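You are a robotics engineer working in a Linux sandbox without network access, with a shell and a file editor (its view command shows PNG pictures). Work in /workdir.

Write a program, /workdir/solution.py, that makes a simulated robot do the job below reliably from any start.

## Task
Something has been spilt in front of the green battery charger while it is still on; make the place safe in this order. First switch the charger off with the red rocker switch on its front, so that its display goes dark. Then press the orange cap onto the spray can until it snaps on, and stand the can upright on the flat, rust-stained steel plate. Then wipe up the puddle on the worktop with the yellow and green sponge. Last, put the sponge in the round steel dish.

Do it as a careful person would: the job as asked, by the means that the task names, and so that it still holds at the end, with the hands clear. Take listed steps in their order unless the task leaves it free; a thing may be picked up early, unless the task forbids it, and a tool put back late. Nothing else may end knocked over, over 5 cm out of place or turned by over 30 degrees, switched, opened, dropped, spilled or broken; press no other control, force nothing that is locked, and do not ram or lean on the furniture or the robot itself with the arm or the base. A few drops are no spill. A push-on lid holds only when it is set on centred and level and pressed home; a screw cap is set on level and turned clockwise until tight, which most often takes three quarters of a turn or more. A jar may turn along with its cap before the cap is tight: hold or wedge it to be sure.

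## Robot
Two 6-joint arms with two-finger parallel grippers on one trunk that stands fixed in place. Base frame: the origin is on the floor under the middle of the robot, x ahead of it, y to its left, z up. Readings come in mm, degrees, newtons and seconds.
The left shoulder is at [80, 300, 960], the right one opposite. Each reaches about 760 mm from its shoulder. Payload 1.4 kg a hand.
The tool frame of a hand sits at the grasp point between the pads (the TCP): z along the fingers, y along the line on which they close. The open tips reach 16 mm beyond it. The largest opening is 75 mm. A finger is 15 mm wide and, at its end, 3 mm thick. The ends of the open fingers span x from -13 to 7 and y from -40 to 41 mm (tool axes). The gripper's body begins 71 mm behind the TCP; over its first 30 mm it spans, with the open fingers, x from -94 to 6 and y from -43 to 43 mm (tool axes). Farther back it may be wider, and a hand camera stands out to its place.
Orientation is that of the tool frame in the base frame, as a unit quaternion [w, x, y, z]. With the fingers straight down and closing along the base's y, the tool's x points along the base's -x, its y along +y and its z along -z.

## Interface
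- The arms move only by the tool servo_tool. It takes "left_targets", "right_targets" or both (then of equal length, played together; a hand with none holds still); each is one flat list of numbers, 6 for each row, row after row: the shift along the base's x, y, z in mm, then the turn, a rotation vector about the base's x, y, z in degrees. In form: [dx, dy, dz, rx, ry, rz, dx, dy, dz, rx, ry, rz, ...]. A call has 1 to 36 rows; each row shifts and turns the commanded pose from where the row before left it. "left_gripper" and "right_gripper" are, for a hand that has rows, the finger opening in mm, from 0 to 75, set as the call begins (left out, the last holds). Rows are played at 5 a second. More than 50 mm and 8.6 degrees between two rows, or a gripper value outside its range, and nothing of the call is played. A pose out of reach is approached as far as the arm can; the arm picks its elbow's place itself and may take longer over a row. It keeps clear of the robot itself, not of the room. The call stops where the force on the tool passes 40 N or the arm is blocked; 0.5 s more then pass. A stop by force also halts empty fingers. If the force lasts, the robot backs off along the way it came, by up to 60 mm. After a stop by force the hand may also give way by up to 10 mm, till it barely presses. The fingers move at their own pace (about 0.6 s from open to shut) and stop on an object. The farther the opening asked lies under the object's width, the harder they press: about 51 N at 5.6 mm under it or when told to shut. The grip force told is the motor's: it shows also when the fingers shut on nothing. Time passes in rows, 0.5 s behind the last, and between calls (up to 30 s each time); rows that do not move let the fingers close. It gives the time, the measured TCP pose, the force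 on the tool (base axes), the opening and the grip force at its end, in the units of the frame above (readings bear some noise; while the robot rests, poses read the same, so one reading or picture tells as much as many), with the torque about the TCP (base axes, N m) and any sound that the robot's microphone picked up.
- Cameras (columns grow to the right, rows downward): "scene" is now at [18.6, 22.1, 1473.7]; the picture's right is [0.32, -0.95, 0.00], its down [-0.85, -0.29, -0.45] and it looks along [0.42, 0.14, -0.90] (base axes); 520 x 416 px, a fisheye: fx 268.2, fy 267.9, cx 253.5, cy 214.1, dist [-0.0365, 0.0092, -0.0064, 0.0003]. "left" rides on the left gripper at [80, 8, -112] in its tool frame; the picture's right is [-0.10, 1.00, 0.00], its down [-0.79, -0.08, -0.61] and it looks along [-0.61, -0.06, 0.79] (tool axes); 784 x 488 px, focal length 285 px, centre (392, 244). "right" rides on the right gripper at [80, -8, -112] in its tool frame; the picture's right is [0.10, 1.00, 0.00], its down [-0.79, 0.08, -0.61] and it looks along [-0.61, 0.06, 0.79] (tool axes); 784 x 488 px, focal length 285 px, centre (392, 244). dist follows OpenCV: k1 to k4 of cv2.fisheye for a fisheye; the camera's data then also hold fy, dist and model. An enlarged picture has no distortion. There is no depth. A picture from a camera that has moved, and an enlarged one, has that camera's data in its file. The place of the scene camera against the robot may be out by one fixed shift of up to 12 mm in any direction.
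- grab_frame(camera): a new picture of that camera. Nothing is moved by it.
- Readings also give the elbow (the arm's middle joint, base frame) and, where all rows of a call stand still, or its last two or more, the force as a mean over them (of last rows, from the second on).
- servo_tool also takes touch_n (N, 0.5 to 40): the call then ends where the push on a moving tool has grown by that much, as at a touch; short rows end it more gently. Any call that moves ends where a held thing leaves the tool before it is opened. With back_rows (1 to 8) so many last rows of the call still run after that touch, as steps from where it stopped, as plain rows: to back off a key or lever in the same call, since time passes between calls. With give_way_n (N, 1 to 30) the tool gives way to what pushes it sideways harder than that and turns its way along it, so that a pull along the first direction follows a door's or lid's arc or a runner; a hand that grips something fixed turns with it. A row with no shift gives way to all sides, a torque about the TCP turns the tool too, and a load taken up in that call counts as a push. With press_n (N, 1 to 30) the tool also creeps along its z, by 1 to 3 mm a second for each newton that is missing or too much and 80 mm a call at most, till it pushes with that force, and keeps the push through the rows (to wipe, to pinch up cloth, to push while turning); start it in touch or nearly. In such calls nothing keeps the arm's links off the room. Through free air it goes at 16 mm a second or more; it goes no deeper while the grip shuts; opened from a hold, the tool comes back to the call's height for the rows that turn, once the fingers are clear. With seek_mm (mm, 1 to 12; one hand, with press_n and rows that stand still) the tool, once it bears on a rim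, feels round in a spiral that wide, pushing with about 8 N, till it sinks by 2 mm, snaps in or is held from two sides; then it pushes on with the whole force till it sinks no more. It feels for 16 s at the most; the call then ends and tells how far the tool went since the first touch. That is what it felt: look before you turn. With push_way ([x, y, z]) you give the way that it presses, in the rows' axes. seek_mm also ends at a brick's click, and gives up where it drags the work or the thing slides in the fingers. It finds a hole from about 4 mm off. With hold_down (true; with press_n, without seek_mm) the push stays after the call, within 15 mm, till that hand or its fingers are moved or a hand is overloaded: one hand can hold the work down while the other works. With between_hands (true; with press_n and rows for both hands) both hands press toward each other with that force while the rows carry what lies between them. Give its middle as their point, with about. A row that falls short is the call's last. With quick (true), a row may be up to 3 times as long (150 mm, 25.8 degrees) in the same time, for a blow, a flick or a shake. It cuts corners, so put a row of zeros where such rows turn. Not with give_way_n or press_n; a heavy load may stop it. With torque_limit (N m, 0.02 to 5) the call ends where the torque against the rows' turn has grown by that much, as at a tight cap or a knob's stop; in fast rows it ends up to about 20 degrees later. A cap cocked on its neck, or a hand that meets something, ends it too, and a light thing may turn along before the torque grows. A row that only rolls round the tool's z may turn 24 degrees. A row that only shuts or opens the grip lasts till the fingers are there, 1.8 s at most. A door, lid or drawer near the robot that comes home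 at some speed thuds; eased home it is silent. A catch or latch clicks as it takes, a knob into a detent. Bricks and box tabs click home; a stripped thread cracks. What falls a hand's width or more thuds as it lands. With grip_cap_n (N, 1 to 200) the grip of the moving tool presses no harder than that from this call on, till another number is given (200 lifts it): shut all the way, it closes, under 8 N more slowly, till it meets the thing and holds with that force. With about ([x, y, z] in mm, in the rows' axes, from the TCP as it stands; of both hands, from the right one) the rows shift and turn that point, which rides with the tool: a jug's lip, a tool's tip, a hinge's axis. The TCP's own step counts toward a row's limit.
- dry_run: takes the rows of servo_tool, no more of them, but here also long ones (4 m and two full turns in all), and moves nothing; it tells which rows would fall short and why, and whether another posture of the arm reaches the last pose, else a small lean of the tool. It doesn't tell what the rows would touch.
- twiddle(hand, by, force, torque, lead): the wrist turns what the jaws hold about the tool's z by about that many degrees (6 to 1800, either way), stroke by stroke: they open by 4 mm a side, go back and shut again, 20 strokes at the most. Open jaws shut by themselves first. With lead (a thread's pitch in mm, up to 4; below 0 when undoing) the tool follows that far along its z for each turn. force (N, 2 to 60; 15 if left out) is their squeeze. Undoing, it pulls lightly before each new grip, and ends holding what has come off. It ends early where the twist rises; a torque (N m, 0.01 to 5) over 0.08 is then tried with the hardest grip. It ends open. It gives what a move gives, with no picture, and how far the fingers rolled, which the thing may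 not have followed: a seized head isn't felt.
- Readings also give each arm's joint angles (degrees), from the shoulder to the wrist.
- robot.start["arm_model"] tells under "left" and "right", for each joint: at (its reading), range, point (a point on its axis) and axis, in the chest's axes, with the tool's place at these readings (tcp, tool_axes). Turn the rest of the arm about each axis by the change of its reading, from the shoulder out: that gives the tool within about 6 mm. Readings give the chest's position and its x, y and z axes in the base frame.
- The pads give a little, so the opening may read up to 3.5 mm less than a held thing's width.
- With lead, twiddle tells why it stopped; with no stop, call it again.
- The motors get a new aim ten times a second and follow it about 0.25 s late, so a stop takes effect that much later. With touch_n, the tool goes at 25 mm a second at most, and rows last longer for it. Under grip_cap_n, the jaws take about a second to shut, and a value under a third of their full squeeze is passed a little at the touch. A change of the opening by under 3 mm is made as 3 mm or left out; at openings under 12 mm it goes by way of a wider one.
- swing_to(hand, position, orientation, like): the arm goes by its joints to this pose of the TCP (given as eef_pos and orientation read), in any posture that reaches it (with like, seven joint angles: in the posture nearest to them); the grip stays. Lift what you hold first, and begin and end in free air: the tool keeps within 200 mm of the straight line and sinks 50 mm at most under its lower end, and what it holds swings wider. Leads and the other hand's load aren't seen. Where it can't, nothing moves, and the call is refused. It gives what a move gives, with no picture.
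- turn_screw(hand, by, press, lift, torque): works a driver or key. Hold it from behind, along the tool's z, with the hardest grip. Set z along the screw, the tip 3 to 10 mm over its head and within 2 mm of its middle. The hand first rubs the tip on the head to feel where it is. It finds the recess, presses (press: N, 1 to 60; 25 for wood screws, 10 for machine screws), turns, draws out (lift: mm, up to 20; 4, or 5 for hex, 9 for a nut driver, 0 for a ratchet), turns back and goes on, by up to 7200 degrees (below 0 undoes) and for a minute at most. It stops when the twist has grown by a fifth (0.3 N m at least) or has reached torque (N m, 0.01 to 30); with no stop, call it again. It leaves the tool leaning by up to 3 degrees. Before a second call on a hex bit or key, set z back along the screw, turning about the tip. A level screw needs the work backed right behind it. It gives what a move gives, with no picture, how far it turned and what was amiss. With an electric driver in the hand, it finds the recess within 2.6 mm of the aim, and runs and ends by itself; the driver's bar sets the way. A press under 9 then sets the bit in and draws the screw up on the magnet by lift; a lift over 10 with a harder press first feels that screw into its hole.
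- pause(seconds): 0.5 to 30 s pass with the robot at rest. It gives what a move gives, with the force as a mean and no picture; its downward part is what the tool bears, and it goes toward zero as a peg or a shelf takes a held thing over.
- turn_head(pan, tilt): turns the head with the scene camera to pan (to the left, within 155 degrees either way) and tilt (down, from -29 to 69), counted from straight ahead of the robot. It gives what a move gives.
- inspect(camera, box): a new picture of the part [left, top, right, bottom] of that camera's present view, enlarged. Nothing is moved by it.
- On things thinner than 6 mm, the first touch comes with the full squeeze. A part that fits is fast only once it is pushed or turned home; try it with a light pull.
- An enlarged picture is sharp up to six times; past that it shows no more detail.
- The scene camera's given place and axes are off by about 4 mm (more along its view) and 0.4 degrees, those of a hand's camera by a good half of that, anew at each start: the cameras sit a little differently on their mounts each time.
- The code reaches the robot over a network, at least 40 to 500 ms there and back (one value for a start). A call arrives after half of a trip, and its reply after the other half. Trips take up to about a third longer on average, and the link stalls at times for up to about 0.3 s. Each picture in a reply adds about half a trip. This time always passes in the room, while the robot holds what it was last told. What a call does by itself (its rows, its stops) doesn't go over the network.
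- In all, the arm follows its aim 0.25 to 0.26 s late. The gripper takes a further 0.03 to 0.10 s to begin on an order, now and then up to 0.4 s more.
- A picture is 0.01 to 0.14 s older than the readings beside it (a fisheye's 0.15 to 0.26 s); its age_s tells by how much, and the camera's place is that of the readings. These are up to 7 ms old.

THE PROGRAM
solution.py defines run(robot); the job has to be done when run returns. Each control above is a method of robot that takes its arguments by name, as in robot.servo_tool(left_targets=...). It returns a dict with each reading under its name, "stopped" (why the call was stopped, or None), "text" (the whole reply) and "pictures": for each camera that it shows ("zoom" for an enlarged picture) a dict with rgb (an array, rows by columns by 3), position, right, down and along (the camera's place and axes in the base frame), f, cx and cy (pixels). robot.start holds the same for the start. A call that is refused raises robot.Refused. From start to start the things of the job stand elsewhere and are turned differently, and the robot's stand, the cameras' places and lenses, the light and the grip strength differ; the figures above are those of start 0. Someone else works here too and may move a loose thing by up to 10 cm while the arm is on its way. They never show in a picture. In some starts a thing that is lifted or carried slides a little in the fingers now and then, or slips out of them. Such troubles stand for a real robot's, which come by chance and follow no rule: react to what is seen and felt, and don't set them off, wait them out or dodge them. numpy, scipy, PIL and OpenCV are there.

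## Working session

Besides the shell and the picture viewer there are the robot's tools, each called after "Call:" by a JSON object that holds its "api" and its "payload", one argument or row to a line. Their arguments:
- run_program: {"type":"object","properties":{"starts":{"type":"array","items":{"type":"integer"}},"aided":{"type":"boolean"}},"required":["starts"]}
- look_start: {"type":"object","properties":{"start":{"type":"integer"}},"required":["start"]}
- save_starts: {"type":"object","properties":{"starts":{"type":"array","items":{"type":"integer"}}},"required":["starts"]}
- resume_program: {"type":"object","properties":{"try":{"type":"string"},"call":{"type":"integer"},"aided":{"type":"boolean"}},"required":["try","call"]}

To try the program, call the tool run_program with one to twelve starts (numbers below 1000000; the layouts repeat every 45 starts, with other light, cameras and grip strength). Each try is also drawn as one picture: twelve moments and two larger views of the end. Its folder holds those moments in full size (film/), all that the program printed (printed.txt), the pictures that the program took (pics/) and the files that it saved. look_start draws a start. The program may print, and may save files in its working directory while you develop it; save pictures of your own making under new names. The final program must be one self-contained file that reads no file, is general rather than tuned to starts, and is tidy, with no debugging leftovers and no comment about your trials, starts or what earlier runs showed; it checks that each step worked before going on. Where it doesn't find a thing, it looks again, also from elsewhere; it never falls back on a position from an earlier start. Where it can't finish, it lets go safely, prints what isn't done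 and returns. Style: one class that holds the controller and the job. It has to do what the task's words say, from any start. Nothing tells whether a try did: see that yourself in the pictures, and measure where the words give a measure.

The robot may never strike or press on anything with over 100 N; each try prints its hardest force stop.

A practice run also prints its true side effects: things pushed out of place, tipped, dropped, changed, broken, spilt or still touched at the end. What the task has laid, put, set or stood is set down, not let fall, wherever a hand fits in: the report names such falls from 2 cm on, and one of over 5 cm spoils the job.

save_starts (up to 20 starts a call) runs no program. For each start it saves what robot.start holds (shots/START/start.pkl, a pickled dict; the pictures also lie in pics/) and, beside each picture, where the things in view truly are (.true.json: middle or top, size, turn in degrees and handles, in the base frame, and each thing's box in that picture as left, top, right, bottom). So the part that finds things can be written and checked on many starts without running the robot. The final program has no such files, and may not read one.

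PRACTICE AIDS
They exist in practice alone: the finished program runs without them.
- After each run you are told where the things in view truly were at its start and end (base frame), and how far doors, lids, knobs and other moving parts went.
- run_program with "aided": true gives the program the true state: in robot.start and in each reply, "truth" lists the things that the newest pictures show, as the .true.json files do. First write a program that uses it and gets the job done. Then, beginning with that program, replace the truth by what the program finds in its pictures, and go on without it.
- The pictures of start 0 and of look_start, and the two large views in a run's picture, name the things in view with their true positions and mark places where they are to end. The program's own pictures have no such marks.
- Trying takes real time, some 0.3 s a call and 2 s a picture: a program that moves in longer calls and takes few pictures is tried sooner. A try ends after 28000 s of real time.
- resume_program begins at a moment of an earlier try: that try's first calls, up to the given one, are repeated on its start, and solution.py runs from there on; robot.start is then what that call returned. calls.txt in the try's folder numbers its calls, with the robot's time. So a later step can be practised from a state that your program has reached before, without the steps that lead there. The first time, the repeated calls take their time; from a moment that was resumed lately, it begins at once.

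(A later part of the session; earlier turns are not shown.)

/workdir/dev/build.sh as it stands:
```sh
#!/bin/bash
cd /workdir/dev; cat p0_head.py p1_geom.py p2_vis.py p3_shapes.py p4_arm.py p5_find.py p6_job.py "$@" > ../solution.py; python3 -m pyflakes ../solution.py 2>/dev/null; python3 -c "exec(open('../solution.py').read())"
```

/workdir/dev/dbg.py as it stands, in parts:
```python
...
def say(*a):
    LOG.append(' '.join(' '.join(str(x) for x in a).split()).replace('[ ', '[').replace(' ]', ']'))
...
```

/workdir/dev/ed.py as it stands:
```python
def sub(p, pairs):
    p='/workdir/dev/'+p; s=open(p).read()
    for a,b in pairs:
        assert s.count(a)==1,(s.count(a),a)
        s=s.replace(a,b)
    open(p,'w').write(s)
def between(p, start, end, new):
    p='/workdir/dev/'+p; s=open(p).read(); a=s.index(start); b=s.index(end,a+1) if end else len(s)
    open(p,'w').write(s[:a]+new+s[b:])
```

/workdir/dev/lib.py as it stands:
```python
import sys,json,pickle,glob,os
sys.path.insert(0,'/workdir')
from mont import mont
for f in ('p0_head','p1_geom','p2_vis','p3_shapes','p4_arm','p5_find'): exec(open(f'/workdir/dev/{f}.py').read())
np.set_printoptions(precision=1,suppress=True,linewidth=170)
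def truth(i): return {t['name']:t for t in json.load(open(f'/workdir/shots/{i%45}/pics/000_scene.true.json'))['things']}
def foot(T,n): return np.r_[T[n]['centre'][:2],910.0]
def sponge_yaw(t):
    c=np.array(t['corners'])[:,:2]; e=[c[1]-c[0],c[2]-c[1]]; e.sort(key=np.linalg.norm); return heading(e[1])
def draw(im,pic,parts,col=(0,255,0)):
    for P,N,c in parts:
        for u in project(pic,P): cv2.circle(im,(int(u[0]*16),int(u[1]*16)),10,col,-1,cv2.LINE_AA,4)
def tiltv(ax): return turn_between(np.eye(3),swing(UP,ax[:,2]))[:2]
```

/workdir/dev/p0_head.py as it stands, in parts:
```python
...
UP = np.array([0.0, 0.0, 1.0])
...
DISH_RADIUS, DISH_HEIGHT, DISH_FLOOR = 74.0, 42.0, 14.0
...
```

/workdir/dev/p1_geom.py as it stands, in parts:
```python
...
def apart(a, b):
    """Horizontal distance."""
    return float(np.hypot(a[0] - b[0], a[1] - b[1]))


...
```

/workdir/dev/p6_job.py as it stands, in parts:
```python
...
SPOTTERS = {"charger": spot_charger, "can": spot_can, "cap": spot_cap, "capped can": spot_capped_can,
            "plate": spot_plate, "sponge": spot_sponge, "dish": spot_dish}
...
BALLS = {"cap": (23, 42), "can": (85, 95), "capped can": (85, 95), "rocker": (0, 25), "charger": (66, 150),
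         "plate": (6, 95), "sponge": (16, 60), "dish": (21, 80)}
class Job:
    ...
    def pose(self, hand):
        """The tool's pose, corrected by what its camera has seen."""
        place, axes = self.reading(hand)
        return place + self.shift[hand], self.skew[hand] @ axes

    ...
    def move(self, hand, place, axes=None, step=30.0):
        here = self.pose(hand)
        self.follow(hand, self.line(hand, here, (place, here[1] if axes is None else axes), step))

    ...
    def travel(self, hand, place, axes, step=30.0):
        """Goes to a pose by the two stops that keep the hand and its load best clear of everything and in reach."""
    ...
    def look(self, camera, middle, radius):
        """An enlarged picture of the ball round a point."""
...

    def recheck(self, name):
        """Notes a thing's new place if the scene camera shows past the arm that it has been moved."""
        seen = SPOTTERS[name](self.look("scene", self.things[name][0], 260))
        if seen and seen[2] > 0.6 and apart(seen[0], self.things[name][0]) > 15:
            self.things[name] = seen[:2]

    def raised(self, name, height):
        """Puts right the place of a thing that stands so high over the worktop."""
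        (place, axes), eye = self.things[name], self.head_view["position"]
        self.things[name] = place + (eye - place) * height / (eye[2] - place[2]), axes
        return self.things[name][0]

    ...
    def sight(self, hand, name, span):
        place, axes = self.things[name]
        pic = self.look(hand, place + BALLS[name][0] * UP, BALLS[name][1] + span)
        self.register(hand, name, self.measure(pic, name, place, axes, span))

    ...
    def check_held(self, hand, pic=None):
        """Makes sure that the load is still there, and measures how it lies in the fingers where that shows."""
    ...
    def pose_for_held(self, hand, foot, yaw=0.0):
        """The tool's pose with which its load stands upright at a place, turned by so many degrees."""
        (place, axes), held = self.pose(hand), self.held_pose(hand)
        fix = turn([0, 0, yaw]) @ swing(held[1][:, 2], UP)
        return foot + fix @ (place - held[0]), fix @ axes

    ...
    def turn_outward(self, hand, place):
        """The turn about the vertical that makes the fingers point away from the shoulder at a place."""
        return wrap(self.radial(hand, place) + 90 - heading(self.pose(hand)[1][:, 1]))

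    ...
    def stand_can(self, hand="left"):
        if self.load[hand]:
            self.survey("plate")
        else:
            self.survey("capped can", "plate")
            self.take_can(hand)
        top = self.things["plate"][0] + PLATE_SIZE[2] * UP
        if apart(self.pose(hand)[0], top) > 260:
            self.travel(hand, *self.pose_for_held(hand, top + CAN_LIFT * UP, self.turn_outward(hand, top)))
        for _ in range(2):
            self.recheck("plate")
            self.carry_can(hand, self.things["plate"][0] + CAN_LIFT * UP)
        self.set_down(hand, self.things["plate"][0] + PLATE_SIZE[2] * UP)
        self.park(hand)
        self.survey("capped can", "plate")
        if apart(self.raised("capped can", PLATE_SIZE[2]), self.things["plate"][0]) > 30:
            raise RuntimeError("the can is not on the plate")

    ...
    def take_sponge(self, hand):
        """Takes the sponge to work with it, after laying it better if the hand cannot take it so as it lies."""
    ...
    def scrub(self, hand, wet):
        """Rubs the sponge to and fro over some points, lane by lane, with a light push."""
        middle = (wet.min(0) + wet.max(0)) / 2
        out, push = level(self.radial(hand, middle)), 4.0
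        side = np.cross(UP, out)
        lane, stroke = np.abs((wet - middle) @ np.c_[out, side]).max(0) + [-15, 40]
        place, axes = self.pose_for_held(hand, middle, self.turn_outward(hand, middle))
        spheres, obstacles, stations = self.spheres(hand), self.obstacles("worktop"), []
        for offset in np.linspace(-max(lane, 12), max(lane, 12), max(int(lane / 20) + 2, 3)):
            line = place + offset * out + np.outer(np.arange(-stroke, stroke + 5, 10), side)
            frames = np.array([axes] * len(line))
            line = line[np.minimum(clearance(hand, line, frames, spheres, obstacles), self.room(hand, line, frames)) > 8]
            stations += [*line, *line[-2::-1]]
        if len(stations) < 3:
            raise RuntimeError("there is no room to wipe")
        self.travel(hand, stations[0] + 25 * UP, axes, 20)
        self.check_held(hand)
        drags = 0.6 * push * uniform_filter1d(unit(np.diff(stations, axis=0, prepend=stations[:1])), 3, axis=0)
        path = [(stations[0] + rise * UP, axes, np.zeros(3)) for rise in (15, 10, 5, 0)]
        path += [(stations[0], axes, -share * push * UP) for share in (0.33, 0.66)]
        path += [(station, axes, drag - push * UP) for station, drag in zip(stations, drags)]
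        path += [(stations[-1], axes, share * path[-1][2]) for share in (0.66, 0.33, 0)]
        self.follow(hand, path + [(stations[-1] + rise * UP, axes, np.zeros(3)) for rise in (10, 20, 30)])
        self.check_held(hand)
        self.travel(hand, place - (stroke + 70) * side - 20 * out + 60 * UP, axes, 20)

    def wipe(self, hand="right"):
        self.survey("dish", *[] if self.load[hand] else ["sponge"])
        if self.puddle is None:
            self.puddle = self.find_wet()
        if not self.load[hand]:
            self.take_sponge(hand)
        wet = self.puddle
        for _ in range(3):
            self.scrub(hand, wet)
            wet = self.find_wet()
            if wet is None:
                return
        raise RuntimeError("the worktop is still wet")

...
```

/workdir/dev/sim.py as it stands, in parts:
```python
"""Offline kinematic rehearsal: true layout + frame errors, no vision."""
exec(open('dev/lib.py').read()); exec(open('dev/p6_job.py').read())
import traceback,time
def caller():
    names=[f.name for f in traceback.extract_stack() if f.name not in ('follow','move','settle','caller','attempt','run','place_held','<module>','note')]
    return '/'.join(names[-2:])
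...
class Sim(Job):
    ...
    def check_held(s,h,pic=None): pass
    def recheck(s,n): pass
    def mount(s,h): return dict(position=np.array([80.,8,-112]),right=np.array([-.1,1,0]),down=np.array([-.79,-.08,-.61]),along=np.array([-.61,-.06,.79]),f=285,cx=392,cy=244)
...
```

```bash
cd /workdir && cat > dev/an40.py <<'E'
import glob,re,numpy as np
for d in sorted(glob.glob('runs/0[23]*_start*')):
    try: L=open(d+'/log.txt').read().split('\n')
    except OSError: continue
    last={}; step=''; ev=[]
    for l in L:
        if l.startswith('STEP'): step=l[5:]
        if l.startswith('SURVEY'):
            for m in re.finditer(r'([a-z ]+) \[([-\d. ]+)\]',l):
                n=m[1].strip(); p=np.array([float(x) for x in m[2].split()])
                if n in last and np.linalg.norm(p-last[n])>18:
                    if not (n=='capped can' and step=='stand_can') and not (n=='sponge' and step in('stow_sponge','wipe')):
                        ev.append(f'{n} {step} {np.round(p-last[n])}')
                last[n]=p
    if ev: print(d,ev)
E
python3 dev/an40.py; ls runs | cut -c1-3 | uniq -c | tr '\n' ' '; cat runs/034_start110/printed.txt
```

```text
runs/022_start10 ['plate stand_can [ 188. -298.]', 'plate stand_can [-194.  294.]', 'plate stand_can [179. 137.]']
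runs/022_start9 ['plate stand_can [191. 131.]']
runs/026_start11 ['plate stand_can [ 80. -35.]', 'plate stand_can [-80.  35.]']
runs/026_start32 ['dish stand_can [  9. -16.]', 'dish stand_can [-9. 16.]']
runs/028_start12 ['cap stand_can [  4. 233.]']
runs/028_start15 ['charger stand_can [-19.  -2.]', 'charger stand_can [23.  4.]']
runs/028_start16 ['charger cap_can [-19.  13.]', 'charger stand_can [ 19. -13.]']
runs/028_start19 ['charger stand_can [-21.   3.]', 'charger wipe [23. -1.]']
runs/031_start51 ['charger stand_can [-27.  -1.]', 'charger wipe [27.  1.]']
runs/032_start31 ['dish stow_sponge [ -15. -110.]']
runs/032_start35 ['dish stow_sponge [-16.  26.]']
runs/034_start101 ['charger stand_can [ 21. -11.]', 'charger stow_sponge [-21.  11.]', 'charger stow_sponge [ 21. -11.]']
runs/034_start105 ['charger cap_can [-19.   1.]', 'charger stand_can [25.  3.]']
runs/034_start106 ['charger cap_can [-20.  12.]', 'charger stand_can [ 20. -12.]']
runs/034_start110 ['dish stow_sponge [12. 81.]']
      1 002       1 005       1 006       3 007      10 008       1 009       1 010       1 011       1 012       1 013       1 014       1 015       1 016       1 017       3 018       1 019       3 020       5 021       8 022       1 023       3 024       1 025       8 026       1 027      12 028       1 029       1 030      12 031      12 032      12 033      12 034 The job is done.
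```

```bash
cd /workdir && for d in runs/03[1-4]_start*; do [ -f $d/log.txt ] && echo -n "$d: " && sed -n '/STEP wipe/,$p' $d/log.txt | grep -A1 "take_up/grip" | grep -o "op[0-9]* g[0-9]*" | tr '\n' ' ' && echo; done | awk 'NF>5'; sed -n '/STEP wipe/,/STEP stow/p' runs/034_start108/log.txt | cut -c1-190 | head -60
```

```text
runs/031_start17: op32 g12 op32 g10 op32 g12 op32 g12 
runs/031_start23: op31 g6 op31 g6 op32 g10 op32 g10 
runs/031_start27: op31 g9 op31 g9 op31 g12 op31 g11 
runs/031_start3: op32 g8 op31 g7 op30 g10 op30 g10 
runs/031_start35: op32 g7 op32 g6 op32 g7 op32 g7 
runs/031_start41: op30 g8 op30 g8 op30 g11 op30 g10 
runs/031_start51: op31 g4 op31 g7 op30 g6 op32 g10 op32 g9 
runs/031_start63: op30 g3 op31 g1 op30 g4 op30 g3 op31 g1 
runs/032_start31: op33 g9 op33 g9 op45 g4 op44 g4 op33 g11 op33 g9 
runs/032_start33: op45 g4 op45 g4 op35 g8 op34 g8 
runs/032_start35: op45 g4 op44 g4 op33 g7 op33 g7 
runs/032_start43: op45 g7 op44 g7 op33 g10 op33 g9 
runs/032_start51: op45 g5 op45 g3 op35 g8 op35 g9 
runs/032_start63: op43 g3 op42 g2 op34 g8 op34 g7 
runs/033_start35: op45 g4 op44 g4 op34 g9 op34 g8 
runs/033_start56: op45 g4 op44 g3 op35 g9 op35 g9 
runs/034_start101: op43 g4 op43 g4 op34 g10 op34 g10 
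runs/034_start107: op45 g6 op45 g6 op34 g10 op34 g9 
runs/034_start108: op42 g3 op42 g1 op45 g5 op45 g5 op33 g9 op33 g9 
STEP wipe
SURVEY sc44 424.0 charger [719.2 197.] -1; capped can [557.9 334.9] 0; plate [547.1 326.7] 2; sponge [596.4 -256.3] 84; dish [583.5 -407.5] 0;
WET sc45 (1394, array([516. , -161.5]), array([573., -91.]))
t159 grasp_sponge/grip n5 [0. 0. 0.] > [241.7 -524.2 1113.8] op75 g0
t163 grasp_sponge/travel n16 [339.2 269. -110.] > [578.6 -254.6 1009.9] op75 g0 SETTLE x1 w9 miss [ 2.7 0.5 -6.2 -0.1 -0.1 -0.6] bias [0. 0. 0.]
fit46_sponge grasp_sponge/sight d [-11. -7.5 2.8] rot [-0.8 1.1 0.8] share 0.85 shift [ 9.1 6.2 -2.9] skew [ 0.8 -1.1 0. ]
t166 take_sponge/grasp_sponge n6 [5.5 -34.1 -35.2] > [595.3 -279. 965.3] op75 g0 SETTLE x1 w4 miss [ 0.3 0.2 -2.2 0.1 -0.2 -0.2] bias [0. 0. 0.]
fit47_sponge grasp_sponge/sight d [-0.5 -2.4 -0.2] rot [-0. -0.2 -0.3] share 0.94 shift [ 9.9 8.6 -2.7] skew [ 0.8 -0.9 -0. ]
t167 take_sponge/grasp_sponge n4 [-0.9 -2.3 0.3] > [595.4 -278.2 961.9] op75 g0 SETTLE x1 w1.8 miss [ 0.1 -0.5 1.2 0.1 -0.6 -0.3] bias [0. 0. 0.]
fit48_sponge grasp_sponge/sight d [0.6 -0.9 -0.2] rot [-0.3 -0.1 -0.7] share 0.93 shift [ 9.4 9.2 -2.6] skew [ 1.1 -0.8 -0. ]
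t169 take_sponge/grasp_sponge n5 [0.1 -0.5 -30.1] > [595.5 -280.2 940.2] op75 g0
t170 take_sponge/grasp_sponge n2 [-0.3 0.9 -10.2] > [596.5 -279.6 934.9] op75 g0
t172 take_up/grip n5 [0. 0. 0.] > [598.1 -282.3 938.1] op42 g3
t174 take_sponge/grasp_sponge n3 [3.2 -3.4 34.] > [598.2 -284. 958.7] op42 g1
TROUBLE wipe RuntimeError('the sponge has slipped out of the fingers')
STEP regroup
t176 regroup/grip n5 [0. 0. 0.] > [240.7 520.4 1111.3] op75 g0
t178 regroup/grip n5 [0. 0. 0.] > [598.7 -283.9 963.1] op75 g0
t179 park/travel n4 [-58.8 15.3 41.9] > [544.6 -266.6 997.6] op75 g0 SETTLE x1 w9 miss [-2.1 -1.5 2.4 0.2 -0.5 -0.6] bias [0. 0. 0.]
t182 park/travel n8 [-141.9 -125.2 66.3] > [399.2 -395.1 1068.3] op75 g0 SETTLE x1 w9 miss [-1.  2.2 -1.1 0.  0.1 -0.1] bias [0. 0. 0.]
t184 park/travel n8 [-158.8 -125.3 46.6] > [238.9 -518.7 1113.7] op75 g0 SETTLE x1 w9 miss [ 1.1 -1.3 -3.7 0.7 0.5 0.2] bias [0. 0. 0.]
STEP wipe
SURVEY sc52 424.0 charger [719.2 197.1] -1; capped can [557.9 334.9] 0; plate [547.1 326.7] 2; sponge [602. -263.3] 72; dish [583.5 -407.5] 0;
t191 grasp_sponge/grip n5 [0. 0. 0.] > [229.5 -528. 1116.8] op75 g0
t195 grasp_sponge/travel n18 [356.2 252.8 -99.6] > [583.6 -276.8 1021.3] op75 g0 SETTLE x1 w9 miss [ 2.1 -0.7 -3.3 -0.1 -0. -0.4] bias [0. 0. 0.]
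fit53_sponge grasp_sponge/sight d [-12.9 -1.4 -0.9] rot [-1.1 1.2 1.] share 0.95 shift [10.5 -0.7 0.5] skew [ 1.1 -1.2 0. ]
t198 take_sponge/grasp_sponge n6 [3. 14.6 -46.2] > [598.4 -263.8 972.9] op75 g0 SETTLE x1 w4 miss [ 0.6 1.9 -3.3 0. -0.1 -0.3] bias [0. 0. 0.]
fit54_sponge grasp_sponge/sight d [-0.6 -0.9 -0.3] rot [-0.1 -0. -0.1] share 0.90 shift [11.2 0.1 0.8] skew [ 1.1 -1.2 -0. ]
t199 take_sponge/grasp_sponge n4 [-0.7 -0.8 -0.3] > [598.7 -262.3 970.7] op75 g0 SETTLE x1 w1.8 miss [ 0.3 0.4 -1.1 0. -0.3 -0.5] bias [0. 0. 0.]
fit55_sponge grasp_sponge/sight d [0.3 0.5 0.2] rot [0. -0. 0.] share 0.90 shift [11. -0.4 0.7] skew [ 1.1 -1.1 -0. ]
t201 take_sponge/grasp_sponge n5 [0.2 0.5 -27.8] > [599.5 -262.6 939.] op75 g0
t203 take_up/grip n5 [0. 0. 0.] > [599.6 -262.2 940.] op45 g5
t204 take_sponge/grasp_sponge n3 [0. -0.3 15.8] > [599.2 -262.3 962.6] op45 g5
t208 wipe/take_sponge n14 [-14.8 31.1 -2.3] > [584.1 -232. 953.3] op45 g4 SETTLE x1 w4 miss [ 0.4 0.9 1.7 0.1 -0.5 -0.6] bias [0. 0. 0.]
t209 take_sponge/set_down n4 [-0. 0.1 -5.3] > [583.4 -231.2 948.4] op45 g4 SETTLE x1 w3.5 miss [ 1.1 0.  1.6 0.1 -0.4 -0.1] bias [0. 0. 0.]
t215 set_down/press n26 [-1.1 -0.1 -13.2] > [582.8 -231.7 939.4] op45 g5
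t217 release/grip n5 [0. 0. 0.] > [582.7 -231.5 939.4] op75 g0
t218 set_down/release n4 [-0.8 -0.3 42.2] > [581.1 -232. 972.2] op75 g0
t220 park/travel n3 [-34.7 22.2 24.3] > [549.3 -212.1 1002.6] op75 g0 SETTLE x1 w9 miss [-1.  1.3 0.6 -0.2 0.1 -0.6] bias [0. 0. 0.]
t222 park/travel n9 [-158.5 -161.7 54.9] > [390.2 -368.9 1061.3] op75 g0 SETTLE x1 w9 miss [ 2.  0.2 -0.3 0.2 0.1 -0.5] bias [0. 0. 0.]
t225 park/travel n9 [-148.9 -149.7 51.2] > [239. -520.7 1111.3] op75 g0 SETTLE x1 w9 miss [ 1.  0.7 -1.3 0.1 -0.3 -0.3] bias [0. 0. 0.]
SURVEY sc59 424.0 sponge [583.2 -232.3] 42; charger [719.2 197.1] -1; capped can [557.9 334.9] 0; plate [547.1 326.7] 2; dish [583.5 -407.5] 0;
t229 grasp_sponge/grip n5 [0. 0. 0.] > [239. -520.8 1111.6] op75 g0
t233 grasp_sponge/travel n16 [322.9 271.1 -109.9] > [561.7 -251. 1003.9] op75 g0 SETTLE x1 w9 miss [ 1.2 0.1 -2.3 -0.2 0.4 -0.3] bias [0. 0. 0.]
fit60_sponge grasp_sponge/sight d [0.8 -0.5 -0.] rot [0.4 0.2 0.7] share 0.92 shift [9.8 0.8 0.7] skew [ 0.7 -1.4 0. ]
t236 take_sponge/grasp_sponge n6 [21. 16.1 -46.3] > [583.2 -230.9 964.3] op75 g0
t237 take_sponge/grasp_sponge n4 [0.1 -2. -3.8] > [583.3 -232.7 960.3] op75 g0 SETTLE x2 w4 miss [-0.  0.4 -0.3 -0.  0.2 -0.2] bias [ 0.1 -1.3 -3.8]
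fit61_sponge grasp_sponge/sight d [0.4 -1.8 -0.6] rot [-0.3 0.1 -0.5] share 0.84 shift [9.3 2.3 1.3] skew [ 1. -1.5 0. ]
t239 take_sponge/grasp_sponge n4 [0.5 -1. -0.6] > [581.7 -232.3 958.1] op75 g0
t240 take_sponge/grasp_sponge n5 [1.4 0.2 1.7] > [582.7 -231.8 959.] op75 g0 SETTLE x2 w1.8 miss [ 0.6 -0.5 1. -0. -0.1 0.1] bias [ 1.5 -1.3 -2.1]
fit62_sponge grasp_sponge/sight d [-0.4 1.4 0.2] rot [-0.1 -0.1 0.2] share 0.86 shift [9.7 0.9 1.1] skew [ 1.1 -1.4 -0. ]
t242 take_sponge/grasp_sponge n5 [-0.8 1.5 -27.7] > [584.8 -233.4 933.2] op75 g0
STOP stopped in row 2 (right hand): the held thing left the tool; the comma
t245 take_up/grip n5 [0. 0. 0.] > [588.8 -231.6 936.5] op33 g9
t246 take_sponge/grasp_sponge n3 [6.7 0.7 35.3] > [588.1 -232.7 949.6] op33 g9
t248 scrub/travel n4 [-3.6 7.9 33.3] > [584.1 -225.5 981.5] op33 g9 SETTLE x1 w9 miss [ 1.6 1.9 8.3 0.2 -1.2 0.6] bias [ 1.5 -1.3 -2.1]
t249 scrub/travel n4 [-14.2 10.9 -19.5] > [571.2 -214.6 965.4] op33 g9 SETTLE x1 w9 miss [ 0.7 2.  8.7 0.1 -1.2 0.4] bias [ 1.5 -1.3 -2.1]
t250 scrub/travel n2 [-10.5 7.5 -12.6] > [559.6 -205.5 954.6] op33 g8 SETTLE x1 w9 miss [ 1.9 0.4 6.9 0.3 -1.2 0.3] bias [ 1.5 -1.3 -2.1]
STOP stopped in row 36 (right hand): the held thing left the tool; the comm
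STOP stopped in row 34 (right hand): the held thing left the tool; the comm
```

```bash
cd /workdir && cp -r dev dev_bak_034 && cat > /tmp/e1.py <<'E'
exec(open('/workdir/dev/ed.py').read())
between('p6_job.py','    def recheck(self, name):','    def raised(','''    def recheck(self, near, *left_out):
        """Tells which loose things round a point the scene camera shows, past the arm, to have been moved."""
        pic, moved = self.look("scene", near, 260), []
        for name, (place, _) in list(self.things.items()):
            if name not in ("charger", "rocker", *left_out) and apart(place, near) < 250:
                seen = SPOTTERS[name](pic)
                if seen and seen[2] > 0.6 and 15 < apart(seen[0], place) < 130:
                    self.things[name] = seen[:2]
                    moved.append(name)
        return moved

''')
sub('p6_job.py',[('''        place, axes = self.things[name]
        pic = self.look(hand, place + BALLS[name][0] * UP, BALLS[name][1] + span)
''','''        """Sets the hand right by the thing it is coming to, if all round that is still in its place."""
        place, axes = self.things[name]
        for other in self.recheck(place, name):
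            raise RuntimeError(f"the {other} has been moved")
        pic = self.look(hand, place + BALLS[name][0] * UP, BALLS[name][1] + span)
'''),
('self.recheck("plate")','self.recheck(self.things["plate"][0])'),
('''        self.travel(hand, stations[0] + 25 * UP, axes, 20)
        self.check_held(hand)
''','''        self.travel(hand, stations[0] + (DISH_HEIGHT + 10) * UP, axes, 20)
        self.check_held(hand)
        if self.recheck(middle):
            return
'''),
('for rise in (15, 10, 5, 0)]','for rise in (40, 25, 15, 10, 5, 0)]'),
('''            self.take_sponge(hand)
        wet = self.puddle
        for _ in range(3):
''','''            self.take_sponge(hand)
            self.move(hand, self.pose(hand)[0] + 30 * UP, step=15)
        wet = self.puddle
        self.recheck(self.things["dish"][0])
        for _ in range(3):
'''),
])
sub('dbg.py',[('''    def recheck(self, name):
        old = self.things[name][0]; super().recheck(name); s = SPOTTERS[name](self.last)
        say('RECHECK', self.tag, name, s and ((s[0] - old)[:2], round(s[2], 2)))
''','''    def recheck(self, near, *out):
        old = dict(self.things); moved = super().recheck(near, *out); res = []
        for n, (p, a) in old.items():
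            if n not in ('charger', 'rocker', *out) and apart(p, near) < 250:
                s = SPOTTERS[n](self.last); res.append(f'{n}: ' + (f'{apart(s[0], p):.0f}mm {s[2]:.2f};' if s else 'unseen;'))
        say('RECHECK', self.tag, caller(), *res, 'MOVED' if moved else '', *moved)
        return moved
''')])
sub('sim.py',[('def recheck(s,n): pass','def recheck(s,*n): return []')])
E
python3 /tmp/e1.py && dev/build.sh dbg.py
```

```text
(no output)
```

```bash
cd /workdir && cat > /tmp/e2.py <<'E'
exec(open('/workdir/dev/ed.py').read())
sub('p6_job.py',[
('''        self.travel(hand, stations[0] + (DISH_HEIGHT + 10) * UP, axes, 20)
        self.check_held(hand)
        if self.recheck(middle):
            return
''','''        self.travel(hand, stations[0] + 25 * UP, axes, 20)
        self.check_held(hand)
'''),
('for rise in (40, 25, 15, 10, 5, 0)]','for rise in (15, 10, 5, 0)]'),
('''        place, axes = self.pose_for_held(hand, middle, self.turn_outward(hand, middle))
        spheres, obstacles, stations''','''        place, axes = self.pose_for_held(hand, middle, self.turn_outward(hand, middle))
        self.travel(hand, place + (DISH_HEIGHT + 15) * UP, axes, 20)
        self.recheck(middle)
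        spheres, obstacles, stations'''),
])
E
python3 /tmp/e2.py && dev/build.sh dbg.py
```

```text
(no output)
```

Call:
{"api": "run_program", "payload": {
  "starts": [110,31,36,35,112,113]
}}

```text
start 110: the program ran to its end; ended at 284 s after 186 calls; force stops 0; side effects: none; picture: runs/035_start110/film.png
truly, at the start (base frame, mm): charger switch middle [669.0, 180.0, 979.0], turned to 12.0 degrees (shut -12.0, open 12.0); brake cleaner can middle [554.0, 231.0, 991.0], turned 57.0 degrees; steel plate middle [570.0, 365.0, 916.0], turned 0.0 degrees; sponge middle [518.0, -276.0, 926.0]; steel parts dish middle [660.0, -280.0, 931.0], turned -90.0 degrees; lid middle [550.0, 140.0, 933.0], turned -90.0 degrees; battery charger middle [750.0, 240.0, 997.0], turned -90.0 degrees; seventh drawer middle [660.0, 49.0, 757.0], slid to 0.0 (shut 0.0, open 420.0); red charger lead middle [767.0, 187.0, 921.0]; black charger lead middle [780.0, 236.0, 915.0]; socket case lid middle [621.0, 634.0, 920.0], turned to -0.0 degrees (shut 180.0, open 0.0); sixth drawer middle [660.0, 580.0, 757.0], slid to 0.0 (shut 0.0, open 420.0); eighth drawer middle [660.0, -505.0, 757.0], slid to 0.0 (shut 0.0, open 420.0); black charger clamp middle [755.0, 33.0, 919.0], turned 180.0 degrees
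truly, at the end (base frame, mm): charger switch middle [669.0, 180.0, 977.0], turned to -12.0 degrees (shut -12.0, open 12.0); brake cleaner can middle [577.0, 365.0, 1003.0], turned 74.0 degrees; steel plate middle [570.0, 365.0, 916.0], turned 0.0 degrees; sponge middle [666.0, -280.0, 940.0]; steel parts dish middle [660.0, -280.0, 931.0], turned -90.0 degrees; lid middle [577.0, 365.0, 1075.0], turned -126.0 degrees; socket case lid middle [621.0, 634.0, 920.0], turned to -0.0 degrees (shut 180.0, open 0.0)
truly, parts that move: charger switch turns from -12 (shut) to 12 (open) degrees: 12 at the start, -12 to 12 on the way, -12 at the end; seventh drawer slides from 0 (shut) to 420 (open) mm: 0 at the start, 0 to 0 on the way, 0 at the end; socket case lid turns from 180 (shut) to 0 (open) degrees: -0 at the start, -0 to -0 on the way, -0 at the end; sixth drawer slides from 0 (shut) to 420 (open) mm: 0 at the start, 0 to 0 on the way, 0 at the end; eighth drawer slides from 0 (shut) to 420 (open) mm: 0 at the start, 0 to 0 on the way, 0 at the end; nail slides from 0 (shut) to 32 (open) mm: 0 at the start, 0 to 0 on the way, 0 at the end; test button slides from 0 (shut) to 2 (open) mm: -0 at the start, -0 to -0 on the way, -0 at the end; light button slides from 0 (shut) to 2 (open) mm: -0 at the start, -0 to -0 on the way, -0 at the end
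The job is done.

start 31: the program ran to its end; ended at 241 s after 179 calls; force stops 0; side effects: none; picture: runs/035_start31/film.png
truly, at the start (base frame, mm): charger switch middle [669.0, 180.0, 979.0], turned to 12.0 degrees (shut -12.0, open 12.0); brake cleaner can middle [507.0, 239.0, 991.0], turned 121.0 degrees; steel plate middle [570.0, 365.0, 916.0], turned 0.0 degrees; sponge middle [530.0, -220.0, 926.0]; steel parts dish middle [615.0, -363.0, 931.0], turned -160.0 degrees; lid middle [550.0, 140.0, 933.0], turned -90.0 degrees; eighth drawer middle [660.0, -505.0, 757.0], slid to 0.0 (shut 0.0, open 420.0)
truly, at the end (base frame, mm): charger switch middle [669.0, 180.0, 977.0], turned to -12.0 degrees (shut -12.0, open 12.0); brake cleaner can middle [575.0, 365.0, 1003.0], turned 138.0 degrees; steel plate middle [570.0, 365.0, 916.0], turned 0.0 degrees; sponge middle [623.0, -362.0, 940.0]; steel parts dish middle [615.0, -363.0, 931.0], turned -160.0 degrees; lid middle [575.0, 365.0, 1075.0], turned -110.0 degrees; socket case lid middle [621.0, 634.0, 920.0], turned to -0.0 degrees (shut 180.0, open 0.0)
truly, parts that move: charger switch turns from -12 (shut) to 12 (open) degrees: 12 at the start, -12 to 12 on the way, -12 at the end; eighth drawer slides from 0 (shut) to 420 (open) mm: 0 at the start, 0 to 0 on the way, 0 at the end; socket case lid turns from 180 (shut) to 0 (open) degrees: -0 at the start, -0 to -0 on the way, -0 at the end; seventh drawer slides from 0 (shut) to 420 (open) mm: 0 at the start, 0 to 0 on the way, 0 at the end; nail slides from 0 (shut) to 32 (open) mm: 0 at the start, 0 to 0 on the way, 0 at the end; sixth drawer slides from 0 (shut) to 420 (open) mm: 0 at the start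, 0 to 0 on the way, 0 at the end; test button slides from 0 (shut) to 2 (open) mm: -0 at the start, -0 to -0 on the way, -0 at the end; light button slides from 0 (shut) to 2 (open) mm: -0 at the start, -0 to -0 on the way, -0 at the end
The job is done.

start 36: the program ran to its end; ended at 230 s after 164 calls; force stops 0; side effects: none; picture: runs/035_start36/film.png
truly, at the start (base frame, mm): charger switch middle [619.0, 180.0, 979.0], turned to 12.0 degrees (shut -12.0, open 12.0); brake cleaner can middle [541.0, 259.0, 991.0], turned 98.0 degrees; steel plate middle [520.0, 365.0, 916.0], turned 0.0 degrees; sponge middle [462.0, -217.0, 926.0]; steel parts dish middle [610.0, -280.0, 931.0], turned -90.0 degrees; lid middle [500.0, 140.0, 933.0], turned -90.0 degrees; eighth drawer middle [610.0, -505.0, 757.0], slid to 0.0 (shut 0.0, open 420.0); battery charger middle [700.0, 240.0, 997.0], turned -90.0 degrees; seventh drawer middle [610.0, 49.0, 757.0], slid to 0.0 (shut 0.0, open 420.0); red charger lead middle [717.0, 187.0, 921.0]; socket case lid middle [571.0, 634.0, 920.0], turned to -0.0 degrees (shut 180.0, open 0.0); black charger lead middle [730.0, 236.0, 915.0]; sixth drawer middle [610.0, 580.0, 757.0], slid to 0.0 (shut 0.0, open 420.0)
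truly, at the end (base frame, mm): charger switch middle [619.0, 180.0, 977.0], turned to -12.0 degrees (shut -12.0, open 12.0); brake cleaner can middle [524.0, 361.0, 1003.0], turned 111.0 degrees; steel plate middle [520.0, 365.0, 916.0], turned 0.0 degrees; sponge middle [605.0, -274.0, 940.0]; steel parts dish middle [610.0, -280.0, 931.0], turned -90.0 degrees; lid middle [524.0, 361.0, 1075.0], turned -61.0 degrees; socket case lid middle [571.0, 634.0, 920.0], turned to -0.0 degrees (shut 180.0, open 0.0)
truly, parts that move: charger switch turns from -12 (shut) to 12 (open) degrees: 12 at the start, -12 to 12 on the way, -12 at the end; eighth drawer slides from 0 (shut) to 420 (open) mm: 0 at the start, 0 to 0 on the way, 0 at the end; seventh drawer slides from 0 (shut) to 420 (open) mm: 0 at the start, 0 to 0 on the way, 0 at the end; socket case lid turns from 180 (shut) to 0 (open) degrees: -0 at the start, -0 to -0 on the way, -0 at the end; sixth drawer slides from 0 (shut) to 420 (open) mm: 0 at the start, 0 to 0 on the way, 0 at the end; nail slides from 0 (shut) to 32 (open) mm: 0 at the start, 0 to 0 on the way, 0 at the end; test button slides from 0 (shut) to 2 (open) mm: -0 at the start, -0 to -0 on the way, -0 at the end; air switch turns from -12 (shut) to 12 (open) degrees: -12 at the start, -12 to -12 on the way, -12 at the end
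The job is done.

start 35: the program ran to its end; ended at 291 s after 201 calls; force stops 0; side effects: none; picture: runs/035_start35/film.png
truly, at the start (base frame, mm): charger switch middle [719.0, 230.0, 979.0], turned to 12.0 degrees (shut -12.0, open 12.0); brake cleaner can middle [667.0, 284.0, 991.0], turned -125.0 degrees; steel plate middle [620.0, 415.0, 916.0], turned 0.0 degrees; sponge middle [544.0, -125.0, 926.0]; steel parts dish middle [590.0, -281.0, 931.0], turned 162.0 degrees; lid middle [600.0, 190.0, 933.0], turned -90.0 degrees; eighth drawer middle [710.0, -455.0, 757.0], slid to 0.0 (shut 0.0, open 420.0); seventh drawer middle [710.0, 99.0, 757.0], slid to 0.0 (shut 0.0, open 420.0); battery charger middle [800.0, 290.0, 997.0], turned -90.0 degrees; red charger lead middle [817.0, 237.0, 921.0]; black charger lead middle [830.0, 286.0, 915.0]
truly, at the end (base frame, mm): charger switch middle [719.0, 230.0, 977.0], turned to -12.0 degrees (shut -12.0, open 12.0); brake cleaner can middle [623.0, 415.0, 1003.0], turned -112.0 degrees; steel plate middle [620.0, 415.0, 916.0], turned 0.0 degrees; sponge middle [586.0, -272.0, 940.0]; steel parts dish middle [590.0, -281.0, 931.0], turned 162.0 degrees; lid middle [623.0, 415.0, 1075.0], turned -68.0 degrees
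truly, parts that move: charger switch turns from -12 (shut) to 12 (open) degrees: 12 at the start, -12 to 12 on the way, -12 at the end; eighth drawer slides from 0 (shut) to 420 (open) mm: 0 at the start, 0 to 0 on the way, 0 at the end; seventh drawer slides from 0 (shut) to 420 (open) mm: 0 at the start, 0 to 0 on the way, 0 at the end; socket case lid turns from 180 (shut) to 0 (open) degrees: -0 at the start, -0 to -0 on the way, -0 at the end; nail slides from 0 (shut) to 32 (open) mm: 0 at the start, 0 to 0 on the way, 0 at the end; sixth drawer slides from 0 (shut) to 420 (open) mm: 0 at the start, 0 to 0 on the way, 0 at the end; test button slides from 0 (shut) to 2 (open) mm: -0 at the start, -0 to -0 on the way, -0 at the end; light button slides from 0 (shut) to 2 (open) mm: -0 at the start, -0 to -0 on the way, -0 at the end
The job is done.

start 112: the program ran to its end; ended at 287 s after 200 calls; force stops 0; side effects: none; picture: runs/035_start112/film.png
truly, at the start (base frame, mm): charger switch middle [619.0, 180.0, 979.0], turned to 12.0 degrees (shut -12.0, open 12.0); brake cleaner can middle [571.0, 238.0, 991.0], turned 166.0 degrees; steel plate middle [516.0, 375.0, 916.0], turned 2.0 degrees; sponge middle [582.0, -204.0, 926.0]; steel parts dish middle [527.0, -360.0, 931.0], turned 176.0 degrees; lid middle [500.0, 140.0, 933.0], turned -90.0 degrees; eighth drawer middle [610.0, -505.0, 757.0], slid to 0.0 (shut 0.0, open 420.0); battery charger middle [700.0, 240.0, 997.0], turned -90.0 degrees; seventh drawer middle [610.0, 49.0, 757.0], slid to 0.0 (shut 0.0, open 420.0); red charger lead middle [717.0, 187.0, 921.0]; socket case lid middle [571.0, 634.0, 920.0], turned to -0.0 degrees (shut 180.0, open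 0.0); black charger lead middle [730.0, 236.0, 915.0]; sixth drawer middle [610.0, 580.0, 757.0], slid to 0.0 (shut 0.0, open 420.0)
truly, at the end (base frame, mm): charger switch middle [619.0, 180.0, 977.0], turned to -12.0 degrees (shut -12.0, open 12.0); brake cleaner can middle [520.0, 374.0, 1003.0], turned 177.0 degrees; steel plate middle [516.0, 375.0, 916.0], turned 2.0 degrees; sponge middle [528.0, -360.0, 940.0]; steel parts dish middle [527.0, -360.0, 931.0], turned 176.0 degrees; lid middle [520.0, 374.0, 1075.0], turned -67.0 degrees; socket case lid middle [571.0, 634.0, 920.0], turned to -0.0 degrees (shut 180.0, open 0.0)
truly, parts that move: charger switch turns from -12 (shut) to 12 (open) degrees: 12 at the start, -12 to 12 on the way, -12 at the end; eighth drawer slides from 0 (shut) to 420 (open) mm: 0 at the start, 0 to 0 on the way, 0 at the end; seventh drawer slides from 0 (shut) to 420 (open) mm: 0 at the start, 0 to 0 on the way, 0 at the end; socket case lid turns from 180 (shut) to 0 (open) degrees: -0 at the start, -0 to -0 on the way, -0 at the end; sixth drawer slides from 0 (shut) to 420 (open) mm: 0 at the start, 0 to 0 on the way, 0 at the end; nail slides from 0 (shut) to 32 (open) mm: 0 at the start, 0 to 0 on the way, 0 at the end; light button slides from 0 (shut) to 2 (open) mm: -0 at the start, -0 to -0 on the way, -0 at the end; test button slides from 0 (shut) to 2 (open) mm: -0 at the start, -0 to -0 on the way, -0 at the end
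The job is done.

start 113: the program ran to its end; ended at 351 s after 208 calls; force stops 0; side effects: none; picture: runs/035_start113/film.png
truly, at the start (base frame, mm): charger switch middle [669.0, 180.0, 979.0], turned to 12.0 degrees (shut -12.0, open 12.0); brake cleaner can middle [507.0, 232.0, 991.0], turned 140.0 degrees; steel plate middle [570.0, 365.0, 916.0], turned 0.0 degrees; sponge middle [515.0, -325.0, 926.0]; steel parts dish middle [660.0, -280.0, 931.0], turned -90.0 degrees; lid middle [550.0, 140.0, 933.0], turned -90.0 degrees; eighth drawer middle [660.0, -505.0, 757.0], slid to 0.0 (shut 0.0, open 420.0)
truly, at the end (base frame, mm): charger switch middle [669.0, 180.0, 977.0], turned to -12.0 degrees (shut -12.0, open 12.0); brake cleaner can middle [582.0, 376.0, 1003.0], turned 159.0 degrees; steel plate middle [570.0, 365.0, 916.0], turned 0.0 degrees; sponge middle [669.0, -278.0, 940.0]; steel parts dish middle [660.0, -280.0, 931.0], turned -90.0 degrees; lid middle [582.0, 376.0, 1075.0], turned -115.0 degrees; socket case lid middle [621.0, 634.0, 920.0], turned to -0.0 degrees (shut 180.0, open 0.0)
truly, parts that move: charger switch turns from -12 (shut) to 12 (open) degrees: 12 at the start, -12 to 12 on the way, -12 at the end; eighth drawer slides from 0 (shut) to 420 (open) mm: 0 at the start, 0 to 0 on the way, 0 at the end; seventh drawer slides from 0 (shut) to 420 (open) mm: 0 at the start, 0 to 0 on the way, 0 at the end; socket case lid turns from 180 (shut) to 0 (open) degrees: -0 at the start, -0 to -0 on the way, -0 at the end; nail slides from 0 (shut) to 32 (open) mm: 0 at the start, 0 to 0 on the way, 0 at the end; sixth drawer slides from 0 (shut) to 420 (open) mm: 0 at the start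, 0 to 0 on the way, 0 at the end; test button slides from 0 (shut) to 2 (open) mm: -0 at the start, -0 to -0 on the way, -0 at the end; light button slides from 0 (shut) to 2 (open) mm: -0 at the start, -0 to -0 on the way, -0 at the end
The job is done.
```

```bash
cd /workdir && python3 dev/sum.py 035 | cut -c1-400; for s in 110 31 35 113; do echo == $s; grep RECHECK runs/035_start$s/log.txt | cut -c9-160; done; grep -h MOVED runs/035*/log.txt
```

```text
31 settles 44 x1.3 unmet ['2.7/1.8'] ['fit16_cap:0.61', 'fit20_cap:0.55', 'fit22_cap:0.49'] press; click; snap; wet 1435; STOP row 3 (right hand): the held thing left the tool; the comma; STOP row 31 (right hand): the held thing left the tool; the comm; wet None
35 settles 46 x1.4 unmet [] ['fit19_cap:0.59', 'fit20_cap:0.54', 'fit22_cap:0.50', 'fit24_cap:0.60', 'fit37_cappedcan:0.56', 'fit38_cappedcan:0.53', 'fit39_cappedcan:0.54', 'fit40_cappedcan:0.53', 'fit41_cappedcan:0.51', 'fit42_cappedcan:0.54', 'fit44_cappedcan:0.48'] press; click; snap; wet 1310; wet None
36 settles 40 x1.2 unmet [] ['fit16_cap:0.61', 'fit18_cap:0.55', 'fit22_cap:0.58', 'fit24_cap:0.59', 'fit37_cappedcan:0.57', 'fit38_cappedcan:0.55', 'fit39_cappedcan:0.51', 'fit40_cappedcan:0.59', 'fit41_cappedcan:0.50', 'fit43_cappedcan:0.52'] press; click; snap; wet 1366; wet None
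110 settles 46 x1.2 unmet [] ['fit20_cap:0.60', 'fit22_cap:0.55', 'fit40_cappedcan:0.60', 'fit41_cappedcan:0.58', 'fit42_cappedcan:0.56', 'fit43_cappedcan:0.55', 'fit44_cappedcan:0.56', 'fit45_cappedcan:0.59', 'fit46_cappedcan:0.56', 'fit48_cappedcan:0.48'] press; click; snap; wet 1309; wet None
112 settles 47 x1.3 unmet [] ['fit22_cap:0.59', 'fit37_cappedcan:0.60', 'fit38_cappedcan:0.57', 'fit39_cappedcan:0.55', 'fit40_cappedcan:0.48', 'fit41_cappedcan:0.52', 'fit42_cappedcan:0.48', 'fit43_cappedcan:0.52', 'fit45_cappedcan:0.55'] press; click; snap; wet 1408; wet None
113 settles 55 x1.3 unmet [] ['fit18_cap:0.48', 'fit20_cap:0.61', 'fit22_cap:0.51', 'fit37_cappedcan:0.61', 'fit40_cappedcan:0.59'] press; click; snap; wet 1369; wet None
== 110
sc05 sight/recheck cap: unseen; can: unseen;
sc07 sight/recheck cap: unseen; can: unseen;
sc13 sight/recheck can: 0mm 0.75;
sc15 sight/recheck can: 0mm 0.75;
sc17 sight/recheck can: unseen;
sc35 sight/recheck plate: unseen;
sc37 sight/recheck plate: unseen;
sc39 stand_can/recheck plate: 0mm 0.56;
sc47 stand_can/recheck plate: 3mm 0.48;
sc59 sight/recheck dish: unseen;
sc61 sight/recheck dish: unseen;
sc63 sight/recheck dish: unseen;
sc66 wipe/recheck dish: unseen;
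sc67 scrub/recheck dish: unseen;
== 31
sc05 sight/recheck cap: unseen; can: unseen; plate: unseen;
sc07 sight/recheck cap: 0mm 1.00; can: unseen; plate: unseen;
sc13 sight/recheck can: 0mm 0.74; plate: 1mm 0.55;
sc15 sight/recheck can: 0mm 0.74; plate: 1mm 0.52;
sc17 sight/recheck can: unseen; plate: unseen;
sc32 sight/recheck plate: unseen;
sc34 sight/recheck plate: unseen;
sc36 stand_can/recheck plate: 7mm 0.53;
sc44 stand_can/recheck plate: 0mm 0.69;
sc53 sight/recheck dish: unseen;
sc55 sight/recheck dish: unseen;
sc57 sight/recheck dish: unseen;
sc60 wipe/recheck dish: unseen;
sc61 scrub/recheck
== 35
sc05 sight/recheck cap: unseen; can: 0mm 0.83; plate: 3mm 0.38;
sc07 sight/recheck cap: unseen; can: 0mm 0.83; plate: unseen;
sc13 sight/recheck can: 0mm 0.83; plate: 3mm 0.48;
sc15 sight/recheck can: 0mm 0.83; plate: 0mm 0.66;
sc17 sight/recheck can: 0mm 0.83; plate: 3mm 0.51;
sc32 sight/recheck plate: unseen;
sc34 sight/recheck plate: 2mm 0.46;
sc36 stand_can/recheck plate: 2mm 0.56;
sc43 stand_can/recheck plate: 6mm 0.56;
sc52 sight/recheck dish: unseen;
sc54 sight/recheck dish: unseen;
sc56 sight/recheck dish: unseen;
sc62 sight/recheck dish: unseen;
sc64 sight/recheck dish: unseen;
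sc66 sight/recheck dish: unseen;
sc69 wipe/recheck dish: unseen;
sc70 scrub/recheck dish: unseen;
== 113
sc05 sight/recheck cap: unseen; can: unseen; plate: unseen;
sc07 sight/recheck cap: 0mm 0.79; can: unseen; plate: unseen;
sc13 sight/recheck can: 0mm 0.72; plate: 4mm 0.76;
sc15 sight/recheck can: 0mm 0.74; plate: 1mm 0.50;
sc17 sight/recheck can: 0mm 0.74; plate: 0mm 0.41;
sc32 sight/recheck plate: unseen;
sc34 sight/recheck plate: unseen;
sc36 stand_can/recheck plate: 14mm 0.44;
sc44 stand_can/recheck plate: 5mm 0.64;
sc53 sight/recheck dish: unseen;
sc55 sight/recheck dish: unseen;
sc57 sight/recheck dish: unseen;
sc63 sight/recheck dish: 2mm 0.56;
sc65 sight/recheck dish: 2mm 0.59;
sc67 sight/recheck dish: 2mm 0.60;
sc70 wipe/recheck dish: 2mm 0.61;
sc71 scrub/recheck dish: unseen;
```

```bash
cd /workdir && cat > dev/show.py <<'E'
import sys,pickle,cv2,numpy as np
ims=[]
for f in sys.argv[3:]:
    p=pickle.load(open('runs/'+f+'.pkl','rb')); p=p[0] if isinstance(p,tuple) else p
    im=cv2.resize(p['rgb'][...,::-1],(int(sys.argv[2]),)*2,interpolation=cv2.INTER_AREA).copy(); cv2.putText(im,f,(4,14),0,0.45,(0,0,255),1); ims.append(im)
c=int(sys.argv[1])
while len(ims)%c: ims.append(0*ims[0])
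cv2.imwrite('v/m1.png',np.vstack([np.hstack(ims[i:i+c]) for i in range(0,len(ims),c)]))
E
python3 dev/show.py 4 380 035_start110/sc63 035_start110/sc66 035_start110/sc67 035_start110/sc39 035_start31/sc60 035_start31/sc61 035_start35/sc69 035_start35/sc70
```

```text
(no output)
```

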